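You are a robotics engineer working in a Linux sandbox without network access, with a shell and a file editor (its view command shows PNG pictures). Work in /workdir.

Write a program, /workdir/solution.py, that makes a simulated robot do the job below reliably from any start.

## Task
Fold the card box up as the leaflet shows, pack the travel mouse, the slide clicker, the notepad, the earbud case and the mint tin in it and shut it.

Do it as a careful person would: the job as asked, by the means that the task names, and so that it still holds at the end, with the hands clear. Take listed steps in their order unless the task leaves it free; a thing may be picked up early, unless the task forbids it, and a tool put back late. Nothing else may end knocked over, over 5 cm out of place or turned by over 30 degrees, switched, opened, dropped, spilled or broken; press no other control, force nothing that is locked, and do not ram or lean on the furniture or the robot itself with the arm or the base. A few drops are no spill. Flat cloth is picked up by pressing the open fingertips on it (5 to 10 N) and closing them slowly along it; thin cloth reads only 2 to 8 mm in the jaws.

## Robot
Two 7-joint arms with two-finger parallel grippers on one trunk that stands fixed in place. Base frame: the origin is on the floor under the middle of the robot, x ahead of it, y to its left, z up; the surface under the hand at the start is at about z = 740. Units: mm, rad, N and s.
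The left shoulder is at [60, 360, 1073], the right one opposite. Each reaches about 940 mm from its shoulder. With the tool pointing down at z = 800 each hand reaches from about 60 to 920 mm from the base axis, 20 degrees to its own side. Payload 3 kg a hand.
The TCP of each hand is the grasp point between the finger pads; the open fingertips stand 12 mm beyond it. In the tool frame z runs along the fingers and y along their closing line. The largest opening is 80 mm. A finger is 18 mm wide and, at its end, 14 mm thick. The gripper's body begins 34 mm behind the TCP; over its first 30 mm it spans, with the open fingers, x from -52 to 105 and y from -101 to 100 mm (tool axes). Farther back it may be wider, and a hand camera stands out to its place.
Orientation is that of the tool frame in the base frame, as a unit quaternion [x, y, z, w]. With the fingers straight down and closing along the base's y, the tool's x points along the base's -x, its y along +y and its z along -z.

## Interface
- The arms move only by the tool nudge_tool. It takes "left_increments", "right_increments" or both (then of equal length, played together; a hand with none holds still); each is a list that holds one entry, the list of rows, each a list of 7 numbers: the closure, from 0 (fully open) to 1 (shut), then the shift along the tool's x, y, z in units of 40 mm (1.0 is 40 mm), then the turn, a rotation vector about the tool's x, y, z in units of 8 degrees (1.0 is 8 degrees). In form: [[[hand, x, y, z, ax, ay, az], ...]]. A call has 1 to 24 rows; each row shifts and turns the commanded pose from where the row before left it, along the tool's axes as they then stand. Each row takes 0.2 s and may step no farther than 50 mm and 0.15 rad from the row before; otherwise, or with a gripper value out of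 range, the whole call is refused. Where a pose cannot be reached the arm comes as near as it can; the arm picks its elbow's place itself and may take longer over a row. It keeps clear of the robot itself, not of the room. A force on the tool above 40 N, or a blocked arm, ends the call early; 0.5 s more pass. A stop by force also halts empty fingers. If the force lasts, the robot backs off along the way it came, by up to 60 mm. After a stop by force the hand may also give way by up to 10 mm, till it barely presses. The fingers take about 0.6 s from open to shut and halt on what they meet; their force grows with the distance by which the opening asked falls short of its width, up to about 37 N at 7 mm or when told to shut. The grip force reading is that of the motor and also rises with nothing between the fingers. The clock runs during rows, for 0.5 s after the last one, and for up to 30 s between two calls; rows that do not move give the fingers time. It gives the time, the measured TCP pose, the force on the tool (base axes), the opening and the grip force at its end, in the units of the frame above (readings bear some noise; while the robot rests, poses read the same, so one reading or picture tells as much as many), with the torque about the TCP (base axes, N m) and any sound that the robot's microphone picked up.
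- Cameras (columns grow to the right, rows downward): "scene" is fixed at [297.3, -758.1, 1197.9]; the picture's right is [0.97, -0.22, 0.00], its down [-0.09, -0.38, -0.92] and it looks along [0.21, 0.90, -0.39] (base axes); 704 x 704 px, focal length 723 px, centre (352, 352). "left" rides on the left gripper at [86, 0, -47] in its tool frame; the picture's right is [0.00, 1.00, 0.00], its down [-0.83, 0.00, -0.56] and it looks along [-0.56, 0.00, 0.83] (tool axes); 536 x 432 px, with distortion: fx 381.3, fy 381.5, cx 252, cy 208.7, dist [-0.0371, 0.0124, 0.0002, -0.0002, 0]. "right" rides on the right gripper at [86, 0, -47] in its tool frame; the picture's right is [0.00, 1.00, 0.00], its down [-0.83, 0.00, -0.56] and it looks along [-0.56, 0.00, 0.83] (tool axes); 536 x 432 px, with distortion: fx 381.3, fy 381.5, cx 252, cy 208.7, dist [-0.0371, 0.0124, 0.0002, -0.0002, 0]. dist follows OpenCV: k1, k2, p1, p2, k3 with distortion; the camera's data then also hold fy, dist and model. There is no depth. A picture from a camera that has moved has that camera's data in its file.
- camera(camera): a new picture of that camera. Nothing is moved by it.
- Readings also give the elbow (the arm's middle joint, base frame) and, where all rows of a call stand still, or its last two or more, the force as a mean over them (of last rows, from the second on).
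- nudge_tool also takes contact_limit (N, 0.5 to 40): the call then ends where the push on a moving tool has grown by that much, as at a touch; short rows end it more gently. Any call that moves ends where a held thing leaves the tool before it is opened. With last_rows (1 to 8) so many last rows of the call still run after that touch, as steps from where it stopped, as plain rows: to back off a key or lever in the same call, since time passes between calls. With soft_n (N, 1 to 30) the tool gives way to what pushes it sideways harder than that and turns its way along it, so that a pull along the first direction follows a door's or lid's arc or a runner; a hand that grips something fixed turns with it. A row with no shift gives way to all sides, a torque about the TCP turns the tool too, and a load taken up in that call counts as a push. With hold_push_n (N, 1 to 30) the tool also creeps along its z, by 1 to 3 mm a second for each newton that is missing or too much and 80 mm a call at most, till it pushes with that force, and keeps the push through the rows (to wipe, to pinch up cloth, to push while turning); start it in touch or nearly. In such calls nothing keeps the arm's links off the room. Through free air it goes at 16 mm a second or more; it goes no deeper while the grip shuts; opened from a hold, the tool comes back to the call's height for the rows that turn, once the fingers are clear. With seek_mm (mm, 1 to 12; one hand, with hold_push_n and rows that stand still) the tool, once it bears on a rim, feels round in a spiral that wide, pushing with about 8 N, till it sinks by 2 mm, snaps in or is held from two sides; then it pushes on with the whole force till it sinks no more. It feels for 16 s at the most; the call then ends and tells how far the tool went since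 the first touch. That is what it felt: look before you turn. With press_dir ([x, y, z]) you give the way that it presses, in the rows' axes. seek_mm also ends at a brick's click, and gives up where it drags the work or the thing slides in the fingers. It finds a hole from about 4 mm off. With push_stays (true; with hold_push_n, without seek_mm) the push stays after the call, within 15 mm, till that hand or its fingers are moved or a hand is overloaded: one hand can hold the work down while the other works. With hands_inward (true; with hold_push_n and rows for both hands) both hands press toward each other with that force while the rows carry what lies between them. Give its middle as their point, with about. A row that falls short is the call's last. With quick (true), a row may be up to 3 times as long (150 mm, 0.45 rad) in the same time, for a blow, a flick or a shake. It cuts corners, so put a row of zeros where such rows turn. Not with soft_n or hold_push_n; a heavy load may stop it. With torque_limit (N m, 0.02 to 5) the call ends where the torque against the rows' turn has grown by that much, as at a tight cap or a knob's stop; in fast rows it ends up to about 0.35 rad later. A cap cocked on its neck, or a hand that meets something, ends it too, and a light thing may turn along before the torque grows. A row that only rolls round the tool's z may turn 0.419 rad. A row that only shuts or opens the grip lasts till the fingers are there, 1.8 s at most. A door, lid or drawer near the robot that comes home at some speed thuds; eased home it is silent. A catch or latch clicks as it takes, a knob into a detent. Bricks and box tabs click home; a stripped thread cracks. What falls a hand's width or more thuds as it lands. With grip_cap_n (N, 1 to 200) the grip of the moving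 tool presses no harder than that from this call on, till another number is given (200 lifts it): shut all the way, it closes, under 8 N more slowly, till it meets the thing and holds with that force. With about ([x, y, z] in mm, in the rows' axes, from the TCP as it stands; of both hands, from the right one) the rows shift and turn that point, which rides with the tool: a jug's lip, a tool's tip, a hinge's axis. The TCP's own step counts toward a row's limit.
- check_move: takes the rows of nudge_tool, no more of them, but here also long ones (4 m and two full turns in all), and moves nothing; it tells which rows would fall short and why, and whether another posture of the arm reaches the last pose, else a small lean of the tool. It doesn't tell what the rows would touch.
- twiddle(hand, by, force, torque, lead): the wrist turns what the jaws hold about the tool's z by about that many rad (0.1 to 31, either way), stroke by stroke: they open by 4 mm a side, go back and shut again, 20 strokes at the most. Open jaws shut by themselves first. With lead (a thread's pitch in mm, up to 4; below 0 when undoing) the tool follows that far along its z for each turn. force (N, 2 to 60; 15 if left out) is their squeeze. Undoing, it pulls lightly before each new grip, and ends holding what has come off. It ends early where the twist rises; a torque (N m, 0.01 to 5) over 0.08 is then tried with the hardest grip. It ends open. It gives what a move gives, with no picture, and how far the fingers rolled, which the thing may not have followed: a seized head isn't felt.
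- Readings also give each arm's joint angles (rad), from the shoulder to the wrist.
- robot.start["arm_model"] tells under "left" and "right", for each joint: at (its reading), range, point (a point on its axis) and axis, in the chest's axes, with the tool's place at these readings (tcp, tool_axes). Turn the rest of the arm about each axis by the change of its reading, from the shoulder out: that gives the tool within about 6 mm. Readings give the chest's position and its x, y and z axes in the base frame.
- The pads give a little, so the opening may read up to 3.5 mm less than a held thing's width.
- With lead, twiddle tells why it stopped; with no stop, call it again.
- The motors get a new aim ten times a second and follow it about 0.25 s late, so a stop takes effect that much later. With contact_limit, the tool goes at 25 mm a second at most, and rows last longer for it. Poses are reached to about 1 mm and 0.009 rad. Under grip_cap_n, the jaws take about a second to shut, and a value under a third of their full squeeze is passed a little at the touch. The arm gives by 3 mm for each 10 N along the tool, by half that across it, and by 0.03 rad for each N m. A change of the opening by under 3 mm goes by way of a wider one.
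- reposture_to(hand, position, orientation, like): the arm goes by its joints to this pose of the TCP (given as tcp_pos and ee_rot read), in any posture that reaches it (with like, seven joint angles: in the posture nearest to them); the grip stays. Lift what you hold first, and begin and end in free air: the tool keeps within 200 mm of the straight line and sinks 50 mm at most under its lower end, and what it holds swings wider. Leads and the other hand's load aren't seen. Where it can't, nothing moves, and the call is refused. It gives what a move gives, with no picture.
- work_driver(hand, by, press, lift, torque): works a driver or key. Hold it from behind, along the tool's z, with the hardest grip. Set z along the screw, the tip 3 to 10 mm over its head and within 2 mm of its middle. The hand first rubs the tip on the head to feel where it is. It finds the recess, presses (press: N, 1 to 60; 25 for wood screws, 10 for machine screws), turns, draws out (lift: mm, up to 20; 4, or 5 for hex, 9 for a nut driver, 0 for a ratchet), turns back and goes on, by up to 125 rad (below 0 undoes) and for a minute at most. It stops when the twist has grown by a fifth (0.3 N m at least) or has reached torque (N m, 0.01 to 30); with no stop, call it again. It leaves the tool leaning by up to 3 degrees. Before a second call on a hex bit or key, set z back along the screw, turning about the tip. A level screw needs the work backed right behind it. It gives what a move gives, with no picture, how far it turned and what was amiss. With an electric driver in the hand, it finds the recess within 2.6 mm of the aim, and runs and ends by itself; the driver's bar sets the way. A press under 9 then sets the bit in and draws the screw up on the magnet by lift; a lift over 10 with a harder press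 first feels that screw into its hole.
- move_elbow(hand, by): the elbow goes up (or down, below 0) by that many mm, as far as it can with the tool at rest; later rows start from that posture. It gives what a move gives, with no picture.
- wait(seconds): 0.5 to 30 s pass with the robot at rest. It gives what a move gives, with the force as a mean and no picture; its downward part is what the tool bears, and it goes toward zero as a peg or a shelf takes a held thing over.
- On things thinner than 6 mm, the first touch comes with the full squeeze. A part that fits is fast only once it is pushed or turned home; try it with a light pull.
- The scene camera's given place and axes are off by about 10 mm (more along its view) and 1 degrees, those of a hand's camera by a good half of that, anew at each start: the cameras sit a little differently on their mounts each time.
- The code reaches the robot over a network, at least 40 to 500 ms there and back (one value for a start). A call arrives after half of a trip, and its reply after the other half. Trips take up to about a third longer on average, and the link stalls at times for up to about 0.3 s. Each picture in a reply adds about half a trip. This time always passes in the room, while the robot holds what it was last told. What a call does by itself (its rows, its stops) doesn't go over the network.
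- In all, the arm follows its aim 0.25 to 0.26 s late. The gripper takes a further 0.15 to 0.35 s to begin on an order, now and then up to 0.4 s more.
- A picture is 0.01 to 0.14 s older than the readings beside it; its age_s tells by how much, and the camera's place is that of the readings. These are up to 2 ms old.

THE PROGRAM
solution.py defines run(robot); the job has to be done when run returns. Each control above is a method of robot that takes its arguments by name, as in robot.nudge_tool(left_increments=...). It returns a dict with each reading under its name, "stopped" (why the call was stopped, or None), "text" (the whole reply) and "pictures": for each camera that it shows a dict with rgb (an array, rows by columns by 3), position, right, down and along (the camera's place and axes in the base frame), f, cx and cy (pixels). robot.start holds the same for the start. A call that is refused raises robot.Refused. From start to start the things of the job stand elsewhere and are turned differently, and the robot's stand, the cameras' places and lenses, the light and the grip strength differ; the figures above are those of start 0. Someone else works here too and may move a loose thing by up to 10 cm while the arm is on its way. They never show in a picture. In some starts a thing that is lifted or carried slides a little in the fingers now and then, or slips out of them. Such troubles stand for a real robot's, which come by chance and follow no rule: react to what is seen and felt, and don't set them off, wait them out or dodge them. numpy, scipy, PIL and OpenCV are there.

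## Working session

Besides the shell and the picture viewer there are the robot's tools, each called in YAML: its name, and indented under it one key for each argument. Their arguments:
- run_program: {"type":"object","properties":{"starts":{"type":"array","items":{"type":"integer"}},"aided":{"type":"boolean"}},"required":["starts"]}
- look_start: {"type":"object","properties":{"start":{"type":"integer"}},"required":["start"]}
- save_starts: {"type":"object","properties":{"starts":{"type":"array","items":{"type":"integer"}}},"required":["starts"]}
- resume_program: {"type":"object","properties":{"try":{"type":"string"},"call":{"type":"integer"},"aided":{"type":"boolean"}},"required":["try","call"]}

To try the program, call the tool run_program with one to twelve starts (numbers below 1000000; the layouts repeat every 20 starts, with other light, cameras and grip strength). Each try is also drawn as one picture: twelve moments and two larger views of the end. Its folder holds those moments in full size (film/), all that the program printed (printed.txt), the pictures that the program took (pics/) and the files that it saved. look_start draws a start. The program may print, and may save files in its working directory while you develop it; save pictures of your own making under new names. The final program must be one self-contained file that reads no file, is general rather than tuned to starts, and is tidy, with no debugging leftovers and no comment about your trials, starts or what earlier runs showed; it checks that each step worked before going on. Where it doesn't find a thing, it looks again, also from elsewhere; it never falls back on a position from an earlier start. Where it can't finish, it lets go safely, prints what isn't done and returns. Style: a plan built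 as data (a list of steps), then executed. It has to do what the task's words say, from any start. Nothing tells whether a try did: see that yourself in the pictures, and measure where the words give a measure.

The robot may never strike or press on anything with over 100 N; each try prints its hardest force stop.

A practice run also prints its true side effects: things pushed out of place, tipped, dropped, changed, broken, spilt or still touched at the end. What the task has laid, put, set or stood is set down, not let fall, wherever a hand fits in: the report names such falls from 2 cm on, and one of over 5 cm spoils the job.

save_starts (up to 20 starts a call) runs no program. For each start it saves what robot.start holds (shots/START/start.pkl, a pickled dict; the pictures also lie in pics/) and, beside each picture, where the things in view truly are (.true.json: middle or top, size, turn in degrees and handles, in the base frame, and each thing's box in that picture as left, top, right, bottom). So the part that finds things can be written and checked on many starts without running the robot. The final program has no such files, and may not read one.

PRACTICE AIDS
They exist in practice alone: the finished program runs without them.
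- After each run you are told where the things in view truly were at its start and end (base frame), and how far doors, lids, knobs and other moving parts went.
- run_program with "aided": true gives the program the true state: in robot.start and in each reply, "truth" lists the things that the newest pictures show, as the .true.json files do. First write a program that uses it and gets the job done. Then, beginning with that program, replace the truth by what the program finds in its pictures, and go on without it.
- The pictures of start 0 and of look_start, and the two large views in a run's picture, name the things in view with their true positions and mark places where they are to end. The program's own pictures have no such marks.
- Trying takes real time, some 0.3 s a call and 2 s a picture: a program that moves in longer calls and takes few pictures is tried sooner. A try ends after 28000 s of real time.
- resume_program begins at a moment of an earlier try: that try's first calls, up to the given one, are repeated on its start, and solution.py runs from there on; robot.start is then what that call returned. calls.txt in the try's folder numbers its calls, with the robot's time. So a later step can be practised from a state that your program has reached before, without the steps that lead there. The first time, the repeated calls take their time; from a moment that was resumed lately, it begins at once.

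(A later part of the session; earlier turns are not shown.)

```bash
cd /workdir; cat src/a_base.py src/c_job.py
```

```text
"""Fold the card box as its leaflet shows, pack five things in it and shut it.

Lengths are in mm and angles in degrees. The box frame has its origin on the table under the
middle of the box's floor, with Y toward the lid and X away from the robot.
"""
import re
from collections import namedtuple
from contextlib import contextmanager, suppress
from itertools import product

import cv2
import numpy as np
from scipy.spatial.transform import Rotation

EX, EY, UP = np.eye(3)
TIP = 12.2                      # the fingertips stand this far beyond the TCP
FINGER = 8.5                    # half of a fingertip's width
CARD = 3.0
OPEN = 80.0
LOW = 830.0                     # a hand at this height clears the walls of the box
HIGH = 945.0                    # and at this one the rolls and the half-open lid
LENS = np.array([86.0, 0.0, -47.0])
DRAG_LEAN = 14.0                # fingertips that drag something lean so far, since flat ones judder
EDGE_TIP = 13.9                 # their lowest edge is then this far under the TCP

Pose = namedtuple('Pose', 'p R gap', defaults=(None,))


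class Hitch(Exception):
    """A step has not gone as planned."""


class OutOfReach(Hitch):
    """An arm has fallen short of a pose."""


# ---------------------------------------------------------------- geometry

def sind(a):
    return np.sin(np.radians(a))


def cosd(a):
    return np.cos(np.radians(a))


def vec(x, y, z=0.0):
    return np.array([x, y, z], float)


def unit(v):
    return np.asarray(v, float) / np.linalg.norm(v)


def wrap(angle, period=360.0):
    return (angle + period / 2) % period - period / 2


def rot(axis, angle):
    return Rotation.from_rotvec(unit(axis) * np.radians(angle)).as_matrix()


def rotvec(R):
    return Rotation.from_matrix(R).as_rotvec()


def from_rotvec(v):
    return Rotation.from_rotvec(v).as_matrix()


def tool(along, camera_side):
    """Tool axes with the fingers pointing `along` and the camera toward `camera_side`."""
    z = unit(along)
    x = unit(camera_side - z * (camera_side @ z))
    return np.column_stack([x, np.cross(z, x), z])


def downward(heading):
    """Fingers straight down; at heading 0 the camera is toward -x, at 90 toward -y."""
    return rot(UP, heading) @ tool(-UP, -EX)


def viewpoint(eye, heading, tilt):
    """The pose that puts the hand's camera at `eye`; at a tilt of 34 it looks straight down."""
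    R = downward(heading) @ rot(EY, tilt)
    return Pose(eye - R @ LENS, R)


def hand_blocks(gap):
    """Blocks that enclose the fingers, the gripper, its camera and the wrist: low and high corners in the tool frame."""
    half = gap / 2
    return np.array([((-9, half, -10), (9, half + 18, TIP)), ((-9, -half - 18, -10), (9, -half, TIP)),
                     ((-11, -half - 27, -34), (11, half + 27, -10)), ((-32, -102, -105), (32, 102, -34)),
                     ((-52, -30, -125), (108, 30, -34)), ((-46, -46, -260), (46, 46, -105))])


class Frame:
    """A place and three axes in the base frame."""

    def __init__(self, origin, axes):
        self.origin, self.axes = origin, axes

    def point(self, p):
        return self.origin + np.asarray(p, float) @ self.axes.T

    def local(self, p):
        return (p - self.origin) @ self.axes

    def pose(self, p, R, gap=None):
        return Pose(self.point(p), self.axes @ R, gap)

    def local_pose(self, pose):
        return Pose(self.local(pose.p), self.axes.T @ pose.R)

    def tipped(self, axis, pivot, angle):
        Q = rot(axis, angle)
        return Frame(self.point(pivot - Q @ pivot), self.axes @ Q)


# ---------------------------------------------------------------- arms

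class Rig:
    """The robot and its newest readings."""

    def __init__(self, robot):
        self.robot, self.last, self.sounds = robot, robot.start, []
        self.left, self.right = Arm(self, 'left'), Arm(self, 'right')

    def call(self, control, **arguments):
        try:
            reply = getattr(self.robot, control)(**arguments)
        except self.robot.Refused as refusal:
            raise Hitch(f'{control} was refused: {refusal}') from None
        self.last = {**self.last, **reply}
        self.sounds += re.findall(r'heard: (.*)', reply['text'])
        return reply

    def wait(self, seconds):
        self.call('wait', seconds=seconds)

    def play(self, ways, step=45.0, turn=8.0, rest=0, resumes=4, **options):
        """Take each arm through its poses, all in time; tell whether a touch ended the move."""
        tracks = {arm: [] for arm in ways}
        for poses in zip(*ways.values()):
            starts = [track[-1] if track else arm.aim for arm, track in tracks.items()]
            spins = [rotvec(a.R.T @ b.R) for a, b in zip(starts, poses)]
            count = int(np.ceil(max(max(1, np.linalg.norm(b.p - a.p) / step, np.degrees(np.linalg.norm(spin)) / turn)
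                                    for a, b, spin in zip(starts, poses, spins))))
            for track, a, b, spin in zip(tracks.values(), starts, poses, spins):
                track += [Pose(a.p + (b.p - a.p) * u, a.R @ from_rotvec(spin * u), a.gap if b.gap is None else b.gap)
                          for u in np.arange(1, count + 1) / count]
        for track in tracks.values():
            track += [track[-1]] * rest
        for first in range(0, len(track), 24):
            parts = {arm: track[first:first + 24] for arm, track in tracks.items()}
            reply = self.call('nudge_tool', **options,
                              **{arm.side + '_increments': [arm.rows(part)] for arm, part in parts.items()})
            for arm, part in parts.items():
                arm.aim = part[-1]
            stopped, short = reply['stopped'], re.search(r'out of reach.*?row (\d+)', reply['text'])
            if not stopped and not short:
                continue
            idle = {arm: arm.aim for arm in (self.left, self.right) if arm not in ways and stopped}
            for arm in (*ways, *idle):
                arm.sync()
            if stopped and 'left the tool' not in stopped and not any(f'{arm.side} hand' in stopped for arm in idle):
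                if 'contact_limit' in options:
                    return True
                raise Hitch(stopped)
            row = first + int((re.search(r'row (\d+)', stopped) if stopped else short).group(1))
            if not resumes or row >= len(track) and not stopped:
                if max(np.linalg.norm(arm.pos - track[-1].p) for arm, track in tracks.items()) > 4:
                    raise OutOfReach('a pose is out of reach')
                return False
            for arm, aim in idle.items():           # a stop takes the push off a hand that holds the work down
                if np.linalg.norm(aim.p - arm.pos) > 3:
                    self.play({arm: [aim]}, 2.5, resumes=resumes - 1)
            remainder = {arm: track[min(row, len(track) - 1):] for arm, track in tracks.items()}
            return self.play(remainder, step, turn, 0, resumes - 1, **options)
        return False


class Arm:
    """One arm: its readings, the pose it was last given, and its moves."""

    def __init__(self, rig, side):
        self.rig, self.side = rig, side
        self.sign = 1 if side == 'left' else -1
        self.shoulder = vec(60, 360 * self.sign)
        self.aim = Pose(self.pos, self.ori, OPEN)

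    def reading(self, name):
        return np.array(self.rig.last[f'{self.side}_{name}'], float)

    pos = property(lambda self: self.reading('tcp_pos'))
    ori = property(lambda self: Rotation.from_quat(self.reading('ee_rot')).as_matrix())
    gap = property(lambda self: float(self.reading('finger_gap')))
    force = property(lambda self: self.reading('ft_force'))

    def sync(self):
        self.aim = Pose(self.pos, self.ori, self.aim.gap)

    def rows(self, track):
        rows, a = [], self.aim
        for b in track:
            row = [1 - b.gap / OPEN, *(a.R.T @ (b.p - a.p) / 40), *(np.degrees(rotvec(a.R.T @ b.R)) / 8)]
            rows.append([float(v) for v in row])
            a = b
        return rows

    def go(self, *way, **options):
        return self.rig.play({self: way}, **options)

    def shift(self, by, **options):
        return self.go(Pose(self.aim.p + by, self.aim.R), **options)

    def grip(self, gap, **options):
        self.go(self.aim._replace(gap=gap), **options)

    def middle_heading(self, place):
        """The heading at which the wrist is in the middle of its range; it turns about 160 either way."""
        reach = place - self.shoulder
        return np.degrees(np.arctan2(reach[1], reach[0])) - 45 * self.sign

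    def twist(self, pose):
        """How far the wrist is turned from the middle of its range at this pose."""
        x, y, _ = pose.R.T @ (unit((pose.p - self.shoulder) * (1, 1, 0)) - UP)
        return wrap(np.degrees(np.arctan2(-y, -x)) + 45 * self.sign)

    def heading(self, pose):
        """The hand's heading, counted the way round that the wrist can turn."""
        heading = np.degrees(np.arctan2(-pose.R[0, 1] - pose.R[1, 0], pose.R[1, 1] - pose.R[0, 0]))
        near = self.middle_heading(pose.p) + self.twist(pose)
        return near + wrap(heading - near)

    def route(self, goal, height):
        """Up to `height`, across, and down to the goal."""
        here = self.aim
        start = vec(*here.p[:2], max(here.p[2], height))
        end = vec(*goal.p[:2], max(goal.p[2], height))
        h0, h1 = self.heading(here), self.heading(goal)
        lean0, lean1 = rotvec(downward(h0).T @ here.R), rotvec(downward(h1).T @ goal.R)
        way = [Pose(start, here.R)] if start[2] - here.p[2] > 3 else []
        way += [Pose(start + (end - start) * u, downward(h0 + (h1 - h0) * u) @ from_rotvec(lean0 + (lean1 - lean0) * u), goal.gap)
                for u in np.linspace(0, 1, int(abs(h1 - h0) / 30) + 2)[1:]]
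        return way + [goal] * bool(end[2] - goal.p[2] > 1)

    def travel(self, goal, height=HIGH):
        self.sync()
        if goal.p[2] > HIGH and abs(self.reading('joint angles')[4]) > 2.2:         # the wrist has flipped over
            with suppress(OutOfReach):
                self.shift(UP * max(LOW + 50 - self.pos[2], 0), resumes=0)
            self.reposture(goal)
        self.go(*self.route(goal, height))
        self.sync()
        if goal.p[2] > HIGH and np.any(np.abs(self.reading('joint angles')[[2, 4]]) > (0.25, 1.5)):
            self.reposture(goal)

    def reposture(self, pose, swung=False):
        """Go to a pose with the elbow, which wanders as the hand turns, over the line from the shoulder to the hand.

        With the elbow `swung` inward instead, the hand can come nearer to the shoulder.
        """
        x, y, _ = pose.p - self.shoulder
        like = np.array([-self.sign * np.arctan2(y, x), 0.2, 0, 2.1, 0, 0.9, np.radians(self.sign * self.twist(pose) - 45)])
        like += swung * np.array([-1.3, -0.7, 1.4, 0.3, 0.5, 0.2, -0.4])
        with suppress(Hitch):
            self.rig.call('reposture_to', hand=self.side, position=pose.p.tolist(),
                          orientation=Rotation.from_matrix(pose.R).as_quat().tolist(), like=like.tolist())
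        self.sync()

    def press(self, force, depth):
        """Push down with about that force, going no more than `depth` lower."""
        floor = self.aim.p[2] - depth
        while self.force[2] < force - 2 and self.aim.p[2] > floor:
            self.shift(-UP * np.clip((force - self.force[2]) / 4.5, 1, 5), step=2, rest=3)

    def picture(self):
        return self.rig.call('camera', camera=self.side)['pictures'][self.side]


# ---------------------------------------------------------------- the job

Thing = namedtuple('Thing', 'colour extent radii')      # it is gripped across its first extent
THINGS = {
    'travel mouse': Thing('blue', (54, 89, 28), (25, 36, 14)),
    'slide clicker': Thing('black', (32, 100, 18), (5, 5, 5)),
    'notepad': Thing('yellow', (50, 50, 20), (1, 1, 1)),
    'earbud case': Thing('white', (44, 56, 22), (8, 8, 8)),
    'mint tin': Thing('green', (60, 42, 19), (4, 4, 4)),
}
ROLL = (52, 52, 164), (26, 26, 2)
STAGES = {                      # folds that move together, and the angles at which they may be found
    ('front wall', 'wall top', 'inner wall'): [(0, 0, 0), (0, 10, 35), (50, 11, 33), (66, 23, 93), (90, 90, 90)],
    ('back wall', 'lid', 'lid flap'): [(0, 0, 50), (42, 0, 50), (52, 54, 25), (52, 52, 48), (90, 80, 90), (90, 90, 90)],
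}
OVERHEAD = (vec(-25, 0, 370), 0, 30), (vec(0, 120, 400), -90, 20), (vec(-40, 40, 470), 0, 30)     # views of the box
FROM_BEHIND = vec(20, 300, 250), -90, -20
PARKED = {'left': vec(420, 520, 1010), 'right': vec(400, -270, 1020)}


class Job:
    """The arms, and what is known of the table and of all that is on it."""

    def __init__(self, robot):
        self.rig = Rig(robot)
        self.left, self.right = self.rig.left, self.rig.right
        self.lenses = {'left': Lens(), 'right': Lens()}
        self.table = 740.0
        self.box = self.edge = self.leaflet = None
        self.things, self.rolls, self.packed = {}, [], []
        self.blank_views, self.blank_place = [], None
        self.hitches = 0                # in the present step

    def other(self, arm):
        return self.left if arm is self.right else self.right

    def park(self, arm):
        parked = Pose(PARKED[arm.side], downward(0), OPEN)
        if np.linalg.norm(arm.pos - parked.p) > 20:
            try:
                arm.travel(parked)
            except OutOfReach:                          # the other arm is in the way
                arm.shift(vec(10, 70 * arm.sign, 20))
                arm.travel(parked)

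    def view(self, arm):
        hand, other_hand = (Pose(a.pos, a.ori, a.gap) for a in (arm, self.other(arm)))
        return View(arm.picture(), self.lenses[arm.side], hand, other_hand)

    def view_from(self, arm, eye, heading=0, tilt=34):
        """A view from `eye`, or from as near to it as the arm comes."""
        with suppress(OutOfReach):
            arm.travel(viewpoint(eye, heading, tilt)._replace(gap=OPEN))
        return self.view(arm)

    def view_down(self, eye):
        """The right hand's view down from `eye`; beyond easy reach, a slanting view from nearer by."""
        out = self.right.shoulder[0] + np.sqrt(max(560 ** 2 - (eye[1] - self.right.shoulder[1]) ** 2, 300 ** 2))
        beyond = max(eye[0] - out, 0)
        return self.view_from(self.right, eye - beyond * EX, 0, 34 - np.degrees(np.arctan2(beyond, eye[2] - self.table)))

    def fit_box(self, view, panel=None):
        """Fit the box to a view, with the fold of the named panel left open; tell whether it was found."""
        box = self.box
        folds = next((group for group in STAGES if panel in group[:2]), (panel,) * bool(panel))
        angles = [FOLD[name] for name in folds]
        spread = np.r_[15, 15, 5, 0, np.full(len(FOLD), 2.0)]
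        believed = box.state.copy()
        for widely in (False, True):
            start = box.search(view, 150, np.arange(-40, 41, 4.0), 5.0)[0][1] if widely else believed
            fits = []
            for k, stage in enumerate([believed[angles]] + STAGES.get(folds, [0, 50, 88] * len(folds))):
                box.state = start.copy()
                box.state[angles] = stage
                spread[angles] = 2 if panel == 'lid' and min(stage) == 90 else 25       # a shut lid has no outline of its own
                fit = box.fit([view], spread)
                if fit.share > 0.7 and np.all(fit.doubt[:3] < (1, 1, 0.5)):
                    fits.append((fit.share + 0.03 * (k == 0), box.state))
            box.state = max(fits, key=lambda pair: pair[0], default=(0, believed.copy()))[1]
            if fits:
                if box['front wall'] > 82:              # it stands so only when the inner wall has locked it
                    box['wall top'] = box['inner wall'] = 90
                return True
        return False

    def see_box(self, panel=None, arm=None):
        """Look at the box and measure a panel's fold, if need be from several places; returns the view."""
        arm, ear = arm or self.left, 'ear' in (panel or '').split()
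        self.park(self.other(arm))
        middle = self.box.frame.point([0, 60, 0])
        for offset, heading, tilt in OVERHEAD:
            if arm is self.right:
                offset = offset * (1, -1, 1) - 50 * EY
            view = self.view_from(arm, middle + offset, heading * arm.sign, tilt)
            if self.fit_box(view, None if ear else panel):
                if ear:
                    self.box[panel] = self.box.ear_angle(view, panel)
                elif panel == 'lid' and self.box[panel] > 68:        # its last degrees show only in a low view
                    place = self.box.state[:3].copy()
                    self.fit_box(self.view_from(arm, middle + FROM_BEHIND[0], *FROM_BEHIND[1:]), panel)
                    self.box.state[:3] = place
                return view
        raise Hitch('the box is not where or as it should be')

    def is_in_box(self, place):
        return bool(np.all(np.abs(self.box.frame.local(place)[:2]) < (92, 78)))

    def loose_things(self):
        return {name: solid for name, solid in self.things.items() if name not in self.packed}

    def is_free(self, place):
        """Whether a thing could lie at this place: on the table, and not in a roll or on the leaflet."""
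        depth, along, _ = self.leaflet.local(vec(*place))
        return (self.edge.local(vec(*place))[0] > 0 and (depth < 0 or abs(along) > LEAFLET[1] / 2)
                and all(np.linalg.norm(place - roll.state[:2]) > 38 for roll in self.rolls))

    def see_things(self, *names):
        """Find these things, or all that are still to be packed; a doubtful find is looked at from straight above."""
        best = dict.fromkeys(names or (name for name in THINGS if name not in self.packed), 0.4)
        eyes = [self.edge.point(place) for place in ((200, -150, 400), (200, -330, 400), (310, -230, 380), (110, -230, 380),
                                                     (370, -100, 380), (200, -30, 460))]
        if names:
            eyes = [self.things[names[0]].frame.origin + 380 * UP, *eyes, self.box.frame.point(380 * UP)]
        while eyes and min(best.values()) < 0.8:
            eye = eyes.pop(0)
            view = self.view_down(eye)
            for name in best:
                solid = Solid(*THINGS[name], self.table)
                share = solid.spot([view], [eye], 270, self.is_free)
                if share > best[name] + 0.03:
                    best[name] = share
                    if share > 0.7:
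                        self.things.setdefault(name, solid).state = solid.state
                    if share < 0.8 and np.linalg.norm(solid.state[:2] - eye[:2]) > 50:
                        eyes.insert(0, solid.frame.origin + 380 * UP)
        if min(best.values()) <= 0.7:
            raise Hitch('not found: ' + ', '.join(name for name in best if best[name] <= 0.7))

    def free_from(self):
        """The y beyond which no loose thing lies."""
        return max((solid.frame.point(solid.points)[:, 1].max() for solid in self.loose_things().values()), default=0.0)

    def station(self, out, clear, least_x=0.0):
        """A place for the box (x, y, yaw): that far from the table's edge, and `clear` beyond the loose things."""
        x, y, _ = self.edge.point([out, self.free_from() + clear, 0])
        return vec(max(x, least_x), y, np.degrees(np.arctan2(self.edge.axes[1, 0], self.edge.axes[0, 0])))

    def is_at(self, station, within=6.0):
        return np.all(np.abs(self.box.state[:3] - station) < (within, 3 * within, 3))


def find_rolls(job):
    """The rolls that stand in a row beside the things; the black one, which shows poorly, is between the others."""
    blue, black, green = (Solid(colour, *ROLL, job.table) for colour in ('blue', 'black', 'green'))
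    tiles = [job.edge.point([out, y, 0]) for out in range(60, 400, 80) for y in range(-540, -190, 80)]
    for y in (-330, -430, -240):
        view = job.view_from(job.right, job.edge.point([200, y, 460]))
        found = [roll for roll in (blue, green) if roll.spot([view], tiles, 42) > 0.5]
        if len(found) == 2:
            black.state = (blue.state + green.state) / 2
            return [blue, black, green]
    return found


def survey(job):
    """Find the table's edge, the blank, the leaflet and the rolls, and learn how the cameras sit."""
    right_view = job.view_from(job.right, vec(440, -170, 1200))
    for eye in (vec(440, 250, 1200), vec(520, 150, 1250), vec(420, 380, 1200)):
        left_view = job.view_from(job.left, eye)
        job.box = Box(eye[0] + 50, eye[1] - 50, job.table)
        merit, job.box.state = job.box.search(left_view, 250, np.arange(-60, 61, 4.0), 5.0)[0]
        if merit > 1.0:
            break
    else:
        raise Hitch('the blank was not found')
    job.park(job.right)
    middle = job.box.frame.point([0, 60, 0])
    left_views = [job.view_from(job.left, middle + offset, heading, tilt) for offset, heading, tilt in (
        (vec(-20, -90, 320), 65, 15), (vec(-150, 30, 250), 0, 5), (vec(0, 130, 320), -90, 15))]
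    job.park(job.left)
    right_views = [job.view_from(job.right, middle + offset, heading, tilt) for offset, heading, tilt in (
        (vec(70, -220, 270), 160, 10), (vec(0, -260, 300), 90, 12), (vec(0, -420, 270), 90, 0), (vec(-130, -200, 270), 15, 5))]
    job.blank_views = [left_view, *left_views, *right_views, right_view]
    spread = np.r_[20, 20, 5, 4, np.zeros(len(FOLD))]
    if job.box.fit(job.blank_views, spread, (30, 20, 12, 8, 5, 4, 3, 3), calibrate=True).share < 0.75:
        raise Hitch('the blank was not made out')
    job.table, job.blank_place = job.box.state[3], job.box.state[:3].copy()
    job.edge = find_table_edge([left_view, right_view], job.table)
    job.leaflet = find_leaflet([left_view, right_view, *left_views], job.table, job.edge.origin[0] + 270)
    job.rolls = find_rolls(job)
    job.see_things()
```

```bash
cd /workdir; cat src/b_sight.py
```

```text
# ---------------------------------------------------------------- pictures

def ramp(value, low, high):
    return np.clip((value - low) / (high - low), 0, 1)


def resample(loop, spacing):
    """Points along a closed polygon, about `spacing` apart, with the unit vectors of their sides."""
    sides = np.roll(loop, -1, 0) - loop
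    lengths = np.linalg.norm(sides, axis=1)
    ends = np.cumsum(lengths)
    along = np.arange(spacing / 2, ends[-1], spacing)
    side = np.searchsorted(ends, along)
    direction = sides[side] / lengths[side, None]
    return loop[side] + direction * (along - ends[side] + lengths[side])[:, None], direction


class Lens:
    """What is learnt about a hand's camera: how it sits on its mount, and how it shows grey."""

    def __init__(self):
        self.mount = np.zeros(6)        # turn (degrees) and shift, in the camera's axes
        self.grey = None

    def learn_grey(self, rgb):
        pixels = cv2.blur(rgb, (5, 5))[::4, ::4].reshape(-1, 3)
        pixels = pixels[(pixels[:, 1] > np.median(pixels[:, 1])) & (pixels.max(1) < 245)]
        tints = np.log(pixels / pixels[:, 1:2])
        tint = vec(0.02, 0, -0.12)
        for radius in (0.2, 0.15, 0.12, 0.1, 0.08):
            near = np.linalg.norm(tints - tint, axis=1) < radius
            tint = np.median(tints[near], 0) if near.any() else tint
        self.grey = np.exp(tint).astype(np.float32)


class View:
    """A hand camera's picture, white-balanced, with the means to project into it."""

    def __init__(self, picture, lens, hand, other_hand):
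        self.camera, self.lens = picture, lens
        rgb = picture['rgb'].astype(np.float32) + 2
        if lens.grey is None:
            lens.learn_grey(rgb)
        self.sharp = cv2.GaussianBlur(rgb, (0, 0), 0.7) / lens.grey
        self.soft = np.log(cv2.GaussianBlur(rgb, (0, 0), 1.2) / lens.grey)
        self.maps = {}
        self.free = np.ones(rgb.shape[:2], np.float32)
        for side in (-1, 1):
            finger = [(x, side * (hand.gap / 2 + y), z) for x in (-11, 11)
                      for y, z in ((-2, 14), (17, 14), (-2, -30), (45, -30))]
            self.hide(Frame(hand.p, hand.R).point(finger))
        for low, high in hand_blocks(other_hand.gap):
            self.hide(Frame(other_hand.p, other_hand.R).point(list(product(*zip(low - 4, high + 4)))))

    def hide(self, corners):
        """Leave out the part of the picture that a body with these corners covers."""
        if self.frame().local(corners)[:, 2].min() > 5:
            cv2.fillConvexPoly(self.free, cv2.convexHull(self.project(corners).astype(np.int32)), 0)

    def frame(self, mount=None):
        mount = self.lens.mount if mount is None else mount
        axes = np.column_stack([self.camera[k] for k in ('right', 'down', 'along')])
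        return Frame(self.camera['position'] + axes @ mount[3:], axes @ from_rotvec(np.radians(mount[:3])))

    def project(self, points, mount=None):
        c = self.camera
        p = self.frame(mount).local(points)
        depth = np.maximum(p[..., 2], 5)
        x, y = p[..., 0] / depth, p[..., 1] / depth
        k1, k2, p1, p2, k3 = c.get('dist', np.zeros(5))
        r2 = np.minimum(x * x + y * y, 1.5)
        radial = 1 + r2 * (k1 + r2 * (k2 + r2 * k3))
        x, y = (x * radial + 2 * p1 * x * y + p2 * (r2 + 2 * x * x),
                y * radial + 2 * p2 * x * y + p1 * (r2 + 2 * y * y))
        return np.stack([c['cx'] + c['f'] * x, c['cy'] + c.get('fy', c['f']) * y], -1)

    def onto(self, points, height):
        """Where the rays through these points meet the level plane at `height`."""
        eye = self.frame().origin
        return eye + (points - eye) * ((height - eye[2]) / np.minimum(points[..., 2:] - eye[2], -1))

    @staticmethod
    def sample(image, uv):
        uv = np.asarray(uv, np.float32)
        values = cv2.remap(image, uv.reshape(-1, uv.shape[-2], 2), None, cv2.INTER_LINEAR)
        return values.reshape(uv.shape[:-1])

    def hue(self, name):
        """Two images for a colour: one with its sharp edges, one that steps by about 1 onto it."""
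        if name not in self.maps:
            r, g, b = cv2.split(self.sharp)
            red, light, blue = cv2.split(self.soft)
            red, blue = red - light, blue - light
            self.maps[name] = {
                'card': lambda: (r - b, ramp(red, 0.05, 0.11) * ramp(-blue, 0.08, 0.18) * ramp(blue - 2 * -red, -0.55, -0.4)),
                'blue': lambda: (b - r, ramp(blue - red, 0.15, 0.45)),
                'yellow': lambda: (g - b, ramp(-blue - 2 * red, 0.25, 0.55)),
                'green': lambda: (g - r, ramp(-red, 0.08, 0.25) * ramp(-blue, -0.25, -0.15)),
                'black': lambda: (-g, -light / 0.7 - ramp(np.hypot(red, blue), 0.25, 0.5)),
                'white': lambda: (b, (light + blue) / 0.3),
            }[name]()
        return self.maps[name]

    def plan(self, image, corner, cells, cell, height):
        """The image laid out on a level plane (rows along x), and which of its cells are seen."""
        x, y = np.meshgrid(*(corner[k] + cell * np.arange(cells[k]) for k in (0, 1)), indexing='ij')
        uv = self.project(np.dstack([x, y, np.full(x.shape, height)]))
        return self.sample(image, uv), self.sample(self.free, uv) > 0.99


# ---------------------------------------------------------------- shapes

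SPACING = 3.0                   # between the points of an outline
Fit = namedtuple('Fit', 'share length doubt')       # of the visible outline matched; errors of the state


class Shape:
    """A body of known form and colour. Its state is x, y, yaw, the height it rests at, and any fold angles."""

    tolerance = 2.5             # pixels

    def __init__(self, colour, state):
        self.colour, self.state = colour, np.array(state, float)

    @property
    def frame(self):
        return self.parts(self.state)[0]

    def parts(self, state):
        return [Frame(vec(state[0], state[1], state[3]), rot(UP, state[2]))]

    def faces(self, eye):
        """The polygons that make up the shape as seen from `eye`, one for each part, in that part's axes."""
        raise NotImplementedError

    def rim(self, view):
        """Points on the visible outline: their parts, places on them, pixels and outward normals."""
        frames, rows = self.parts(self.state), []
        body = np.zeros(view.free.shape, np.float32)
        for part, face in enumerate(self.faces(view.frame().origin)):
            local, direction = resample(face, SPACING)
            uv = view.project(frames[part].point(local))
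            tangent = view.project(frames[part].point(local + 0.5 * direction)) - uv
            normal = tangent[:, ::-1] * (1, -1) / (np.linalg.norm(tangent, axis=1)[:, None] + 1e-9)
            normal *= np.sign(cv2.contourArea(uv.astype(np.float32), oriented=True))
            cv2.fillPoly(body, [np.round(uv * 8).astype(np.int32)], 1, shift=3)
            rows.append((np.full(len(uv), part), local, uv, normal, np.linalg.norm(tangent, axis=1)))
        part, local, uv, normal, length = (np.concatenate(column) for column in zip(*rows))
        across = uv[:, None] + normal[:, None] * np.array([-4.0, 3, 6, 9])[:, None]
        keep = (view.sample(body, across)[:, 1:].max(1) < 0.1) & (view.sample(view.free, across).min(1) > 0.99) & (length > 0.1)
        return part[keep], local[keep], uv[keep], normal[keep]

    def match(self, view, reach):
        """Pair the outline with the nearest edges of the shape's colour, up to `reach` pixels off."""
        part, local, uv, normal = self.rim(view)
        if not len(uv):
            return part, local, uv, normal, np.zeros(0, bool)
        offsets = np.arange(-reach - 4.0, reach + 5)
        across = uv[:, None] + normal[:, None] * offsets[:, None]
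        sharp, like = (view.sample(image, across) for image in view.hue(self.colour))
        free = view.sample(view.free, across) > 0.99
        slope = sharp[:, 2:-4] - sharp[:, 4:-2]
        true_edge = (like[:, :-8] + like[:, 1:-7] - like[:, 7:-1] - like[:, 8:] > 0.9) & free[:, :-8] & free[:, 8:]
        true_edge &= (slope[:, 1:-1] >= slope[:, :-2]) & (slope[:, 1:-1] > slope[:, 2:])
        merit = slope[:, 1:-1] * true_edge * np.exp(-0.5 * (offsets[4:-4] / reach) ** 2)
        best, each = merit.argmax(1), np.arange(len(uv))
        before, peak, after = (slope[each, best + k] for k in range(3))
        fraction = np.clip(0.5 * (before - after) / np.minimum(before - 2 * peak + after, -1e-6), -1, 1)
        edge = uv + normal * (offsets[4:-4][best] + fraction)[:, None]
        return part, local, edge, normal, merit.max(1) > 0

    def place(self, state, part, local):
        frames = self.parts(state)
        axes, origins = np.array([f.axes for f in frames]), np.array([f.origin for f in frames])
        return np.einsum('nij,nj->ni', axes[part], local) + origins[part]

    def fit(self, views, spread, reaches=(16, 10, 6, 4, 3), calibrate=False):
        """Move the state, within its `spread`, till the outline lies on the edges in the views.

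        With `calibrate` the cameras' mounts are fitted too.
        """
        lenses = list({id(view.lens): view.lens for view in views}.values()) if calibrate else []
        size = len(self.state)
        prior = np.concatenate([self.state] + [np.zeros(6) for _ in lenses])
        spread = np.concatenate([spread] + [(0.7, 0.7, 0.7, 6, 6, 6) for _ in lenses])
        values = np.concatenate([self.state] + [lens.mount for lens in lenses])
        free = np.flatnonzero(spread)

        def misfit(values):
            mounts = {id(lens): values[size + 6 * k:size + 6 * k + 6] for k, lens in enumerate(lenses)}
            return np.concatenate([
                ((view.project(self.place(values[:size], part[ok], local[ok]), mounts.get(id(view.lens))) - edge[ok]) * normal[ok]).sum(1)
                for view, (part, local, edge, normal, ok) in zip(views, matches)])

        for reach in reaches:
            matches = [self.match(view, reach) for view in views]
            error = misfit(values)
            slopes = np.column_stack([(misfit(values + 0.05 * np.eye(len(values))[k]) - error) / 0.05 for k in free])
            change = np.zeros(len(free))
            for scale in (1.0, 0.5, 0.3, 0.25):
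                weight = 0.25 / (1 + ((error + slopes @ change) / max(1.0, scale * reach)) ** 2) ** 2
                normal_matrix = (slopes.T * weight) @ slopes + np.diag(spread[free] ** -2.0)
                change = np.linalg.solve(normal_matrix, (prior - values)[free] / spread[free] ** 2 - (slopes.T * weight) @ error)
            values[free] += change
            self.state = values[:size].copy()
            for k, lens in enumerate(lenses):
                lens.mount = values[size + 6 * k:size + 6 * k + 6].copy()
        doubt = np.zeros(len(values))
        doubt[free] = np.sqrt(np.diag(np.linalg.inv(normal_matrix)))
        matched = (np.abs(misfit(values)) < self.tolerance).sum()
        return Fit(matched / max(sum(len(match[0]) for match in matches), 1), matched * SPACING, doubt[:size])

    def search(self, view, radius, turns, cell, count=1):
        """The states near the present one that best cover patches of the shape's colour, each with its merit."""
        present, height, found = self.state.copy(), self.state[3], []
        half = int(self.size / cell) + 8
        wide = int(radius / cell)
        like, seen = view.plan(view.hue(self.colour)[1], present[:2] - (wide + half) * cell, [2 * (wide + half) + 1] * 2, cell, height)
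        if self.colour in ('black', 'white'):
            like = like - np.median(like[seen]) if seen.any() else like
        else:
            like = cv2.morphologyEx(like, cv2.MORPH_CLOSE, np.ones((15, 15))) if self.colour == 'green' else like
        like = ((np.clip(like, 0, 1) * 2 - 1) * seen).astype(np.float32)
        for turn in turns:
            self.state[2] = present[2] + turn
            body = np.zeros((2 * half + 1,) * 2, np.float32)
            for frame, face in zip(self.parts(self.state), self.faces(view.frame().origin)):
                cells = (view.onto(frame.point(face), height)[:, :2] - present[:2]) / cell + half
                cv2.fillPoly(body, [np.round(cells[:, ::-1] * 8).astype(np.int32)], 1, shift=3)
            ring = cv2.dilate(body, np.ones((9, 9))) - body
            found.append(cv2.matchTemplate(like, body / body.sum() - ring / ring.sum(), cv2.TM_CCORR))
        self.state = present
        found, states = np.array(found), []
        for _ in range(count):
            k, i, j = np.unravel_index(found.argmax(), found.shape)
            move = np.r_[(i - wide) * cell, (j - wide) * cell, turns[k], np.zeros(len(present) - 3)]
            states.append((found[k, i, j], present + move))
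            found[:, max(i - 8, 0):i + 9, max(j - 8, 0):j + 9] = -np.inf
        return states


class Solid(Shape):
    """A block whose corners are rounded with three radii."""

    def __init__(self, colour, extent, radii, table):
        super().__init__(colour, [0, 0, 0, table])
        self.extent, self.radii = extent, radii = np.array(extent, float), np.array(radii, float)
        rays = np.array([(cosd(a) * cosd(e), sind(a) * cosd(e), sind(e))
                         for a in np.arange(7.5, 360, 15) for e in (-80, -50, -25, -5, 5, 25, 50, 80)])
        self.points = np.sign(rays) * (extent / 2 - radii) + rays * radii + UP * extent[2] / 2
        self.size = 1.5 * np.linalg.norm(self.points, axis=1).max()
        self.turns = np.zeros(1) if np.all(2 * radii[:2] == extent[0]) else np.arange(0.0, 180, 12)

    def faces(self, eye):
        eye = self.frame.local(eye)
        flat = (self.points - eye)[:, :2] / np.maximum(eye[2] - self.points[:, 2:], 1)
        return [self.points[cv2.convexHull(flat.astype(np.float32), returnPoints=False)[:, 0]]]

    def settle(self, view, reaches=(14, 10, 7, 5, 4)):
        """Fit the thing to a view; returns the share of its whole outline that was matched."""
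        fit = self.fit([view], np.array([20, 20, 20 * self.turns.any(), 0]), reaches)
        face = self.faces(view.frame().origin)[0]
        return fit.length / np.linalg.norm(face - np.roll(face, 1, 0), axis=1).sum()

    def spot(self, views, centres, radius, allowed=lambda place: True):
        """Look for the thing round the centres and move it to where it fits best; returns how well."""
        best, best_state = 0.0, self.state
        for view in views:
            found = []
            for centre in centres:
                self.state = np.array([*centre[:2], 0, best_state[3]])
                found += self.search(view, radius, self.turns, 3.0, 3 + radius // 50)
            found = [(merit, state) for merit, state in found if allowed(state[:2])]
            for _, self.state in sorted(found, key=lambda pair: -pair[0])[:6]:
                share = self.settle(view)
                if share > best:
                    best, best_state = share, self.state
        self.state = best_state
        return best


# ---------------------------------------------------------------- the blank

Panel = namedtuple('Panel', 'parent crease out length outline')


def mirrored(half):
    return half + [(-x, y) for x, y in half[::-1]]


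def blank_panels():
    """The blank as it lies flat: each panel's parent, a point of its crease, its direction, length and outline."""
    panels = {
        'floor': Panel(None, None, None, None, mirrored([(96.5, -81.5), (96.5, 81.3)])),
        'front wall': Panel('floor', vec(0, -81.5), -EY, 49.9, mirrored([(98, -131.4), (98, -81.5)])),
        'wall top': Panel('front wall', vec(0, -131.4), -EY, 6.0, mirrored([(93.7, -137.4), (94, -131.4)])),
        'inner wall': Panel('wall top', vec(0, -137.4), -EY, 48.1, mirrored(
            [(35.4, -184.3), (37.4, -187.3), (68.4, -187.3), (71, -184.3), (90.8, -184.3), (93.6, -137.4)])),
        'back wall': Panel('floor', vec(0, 81.3), EY, 49.2, mirrored([(96, 81.3), (96, 130.5)])),
        'lid': Panel('back wall', vec(0, 130.5), EY, 152.5, mirrored([(92.7, 130.5), (92.7, 284)])),
        'lid flap': Panel('lid', vec(0, 283), EY, 40.0, mirrored([(87.2, 283.7), (75.3, 324.6)])),
    }
    for name, s in (('near', -1), ('far', 1)):
        for part, parent, crease, out, length, outline in (
                ('side', 'floor', (96.5, 0), s * EX, 48.5, [(96.5, -79.8), (145.2, -79.8), (145.2, 79.8), (96.5, 79.8)]),
                ('front ear', name + ' side', (96.5, -79.8), -EY, 58.0,
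                 [(99.5, -79.8), (99.5, -138.1), (133.3, -138.1), (143.3, -118.1), (143.3, -79.8)]),
                ('back ear', name + ' side', (96.5, 79.8), EY, 55.0,
                 [(99.5, 79.8), (99.5, 134.7), (133.3, 134.7), (143.3, 115), (143.3, 79.8)]),
                ('wing', 'lid', (92.5, 215), s * EX, 40.5,
                 [(92.5, 136.7), (100.3, 138.5), (108.6, 144.2), (116.2, 152.6), (124.9, 166.2), (132.7, 182.4),
                  (132.8, 261.1), (92.5, 277)])):
            panels[f'{name} {part}'] = Panel(parent, vec(s * crease[0], crease[1]), out, length,
                                             [(s * x, y) for x, y in outline])
    return panels


PANELS = blank_panels()
FOLD = {name: k + 3 for k, name in enumerate(PANELS) if k}


class Box(Shape):
    """The card box at any stage of folding."""

    size = 360.0

    def __init__(self, x, y, table):
        super().__init__('card', [x, y, 0, table] + [0] * len(FOLD))

    def __getitem__(self, panel):
        return self.state[FOLD[panel]]

    def __setitem__(self, panel, angle):
        self.state[FOLD[panel]] = angle

    def parts(self, state):
        frames = {'floor': super().parts(state)[0]}
        for name, k in FOLD.items():
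            panel = PANELS[name]
            axis = vec(panel.out[1], -panel.out[0])
            frames[name] = frames[panel.parent].tipped(axis, panel.crease + UP * CARD / 2, state[k])
        return list(frames.values())

    def faces(self, eye):
        """A lying panel is outlined by its near face; a standing one, whose cut edge shows, by its far face."""
        return [np.array([(x, y, CARD * ((frame.local(eye)[2] > CARD / 2) == (abs(frame.axes[2, 2]) > 0.75)))
                          for x, y in panel.outline])
                for frame, panel in zip(self.parts(self.state), PANELS.values())]

    def ear_angle(self, view, name):
        """The angle at which an ear's top edge lies on a speckled line, as the cut flutes show."""
        green = view.sharp[..., 1]
        speckle = cv2.GaussianBlur(np.abs(np.log(green / cv2.medianBlur(green, 5))), (0, 0), 1.0)
        top = np.c_[np.linspace(*PANELS[name].outline[-2:], 32)[:24], np.full(24, CARD / 2)]
        state, merits = self.state.copy(), {}
        for angle in range(-20, 130, 2):
            state[FOLD[name]] = angle
            frame = self.parts(state)[list(PANELS).index(name)]
            merits[angle] = np.median(view.sample(speckle, view.project(frame.point(top))))
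        return max(merits, key=merits.get)


# ---------------------------------------------------------------- the table

LEAFLET = vec(193, 420, 265)     # its depth, width and height as it leans
MAP_CORNER, MAP_CELLS, MAP_CELL = np.array([120.0, -600.0]), (470, 680), 2.0


def along_lines(steps, slope):
    """Shear a map so that its lines x = x0 + slope * y become rows."""
    shifts = np.round(slope * (MAP_CORNER[1] / MAP_CELL + np.arange(steps.shape[1]))).astype(int)
    return np.take_along_axis(steps, np.clip(np.arange(len(steps))[:, None] + shifts, 0, len(steps) - 1), 0)


def table_maps(view, table):
    """Maps of the table's plane: brightness against the table's own, likeness to card, and what is seen."""
    light, seen = view.plan(view.soft[..., 2], MAP_CORNER, MAP_CELLS, MAP_CELL, table)
    red, _ = view.plan(view.soft[..., 0], MAP_CORNER, MAP_CELLS, MAP_CELL, table)
    card, _ = view.plan(view.hue('card')[1], MAP_CORNER, MAP_CELLS, MAP_CELL, table)
    grey = seen & (np.abs(red - light) < 0.1) & (light > np.log(45))
    level = np.median(light[grey]) if grey.any() else 0.0
    return light - level, card, cv2.erode(seen.astype(np.uint8), np.ones((13, 1))) > 0


def ahead(image, cells):
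    """The map as it is some cells farther from the robot, averaged over four cells."""
    return np.roll(cv2.blur(image, (1, 4)), -cells, 0)


def find_table_edge(views, table):
    """A point and the direction (degrees from y) of the edge where the dark floor gives way to the table."""
    steps = 0
    for view in views:
        light, _, seen = table_maps(view, table)
        top = ramp(light, -0.65, -0.3)
        steps = np.maximum(steps, np.maximum(ahead(top, 3) - ahead(top, -1) - ahead(top, -12), 0) * seen)
    merit, x, slope = max((rows.max(), rows.argmax(), slope) for slope in np.arange(-0.1, 0.101, 0.005)
                          for rows in [along_lines(steps, slope).sum(1)])
    if merit * MAP_CELL < 150:
        raise Hitch("the table's edge was not found")
    return Frame(vec(MAP_CORNER[0] + (x + 0.5) * MAP_CELL, 0, table), rot(UP, -np.degrees(np.arctan(slope))))


def find_leaflet(views, table, beyond):
    """The middle and the axes of the foot of the leaflet: a bright edge with a shadow before it."""
    total, count = 0, 0
    for view in views:
        light, card, seen = table_maps(view, table)
        step = np.clip(ahead(light, 4) - ahead(light, -2), 0, 0.4) * ramp(ahead(light, 4), -0.15, 0.05)
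        seen &= ahead(card, -3) < 0.3
        total, count = total + (step - 0.12) * seen, count + seen
    steps = (total / np.maximum(count, 1)).astype(np.float32)
    steps[:int((beyond - MAP_CORNER[0]) / MAP_CELL)] = 0
    found = []
    for slope in np.arange(-0.3, 0.301, 0.01):
        cells = int(LEAFLET[1] / MAP_CELL / np.hypot(1, slope))
        sums = cv2.boxFilter(along_lines(steps, slope), -1, (cells, 1), normalize=False, borderType=cv2.BORDER_CONSTANT)
        i, j = np.unravel_index(sums.argmax(), sums.shape)
        x, y = MAP_CORNER + MAP_CELL * np.array([i, j])
        found.append((sums.max() * MAP_CELL, x + slope * y, y, slope))
    merit, x, y, slope = max(found)
    if merit < 15:
        raise Hitch('the leaflet was not found')
    return Frame(vec(x, y, table), rot(UP, -np.degrees(np.arctan(slope))))
```

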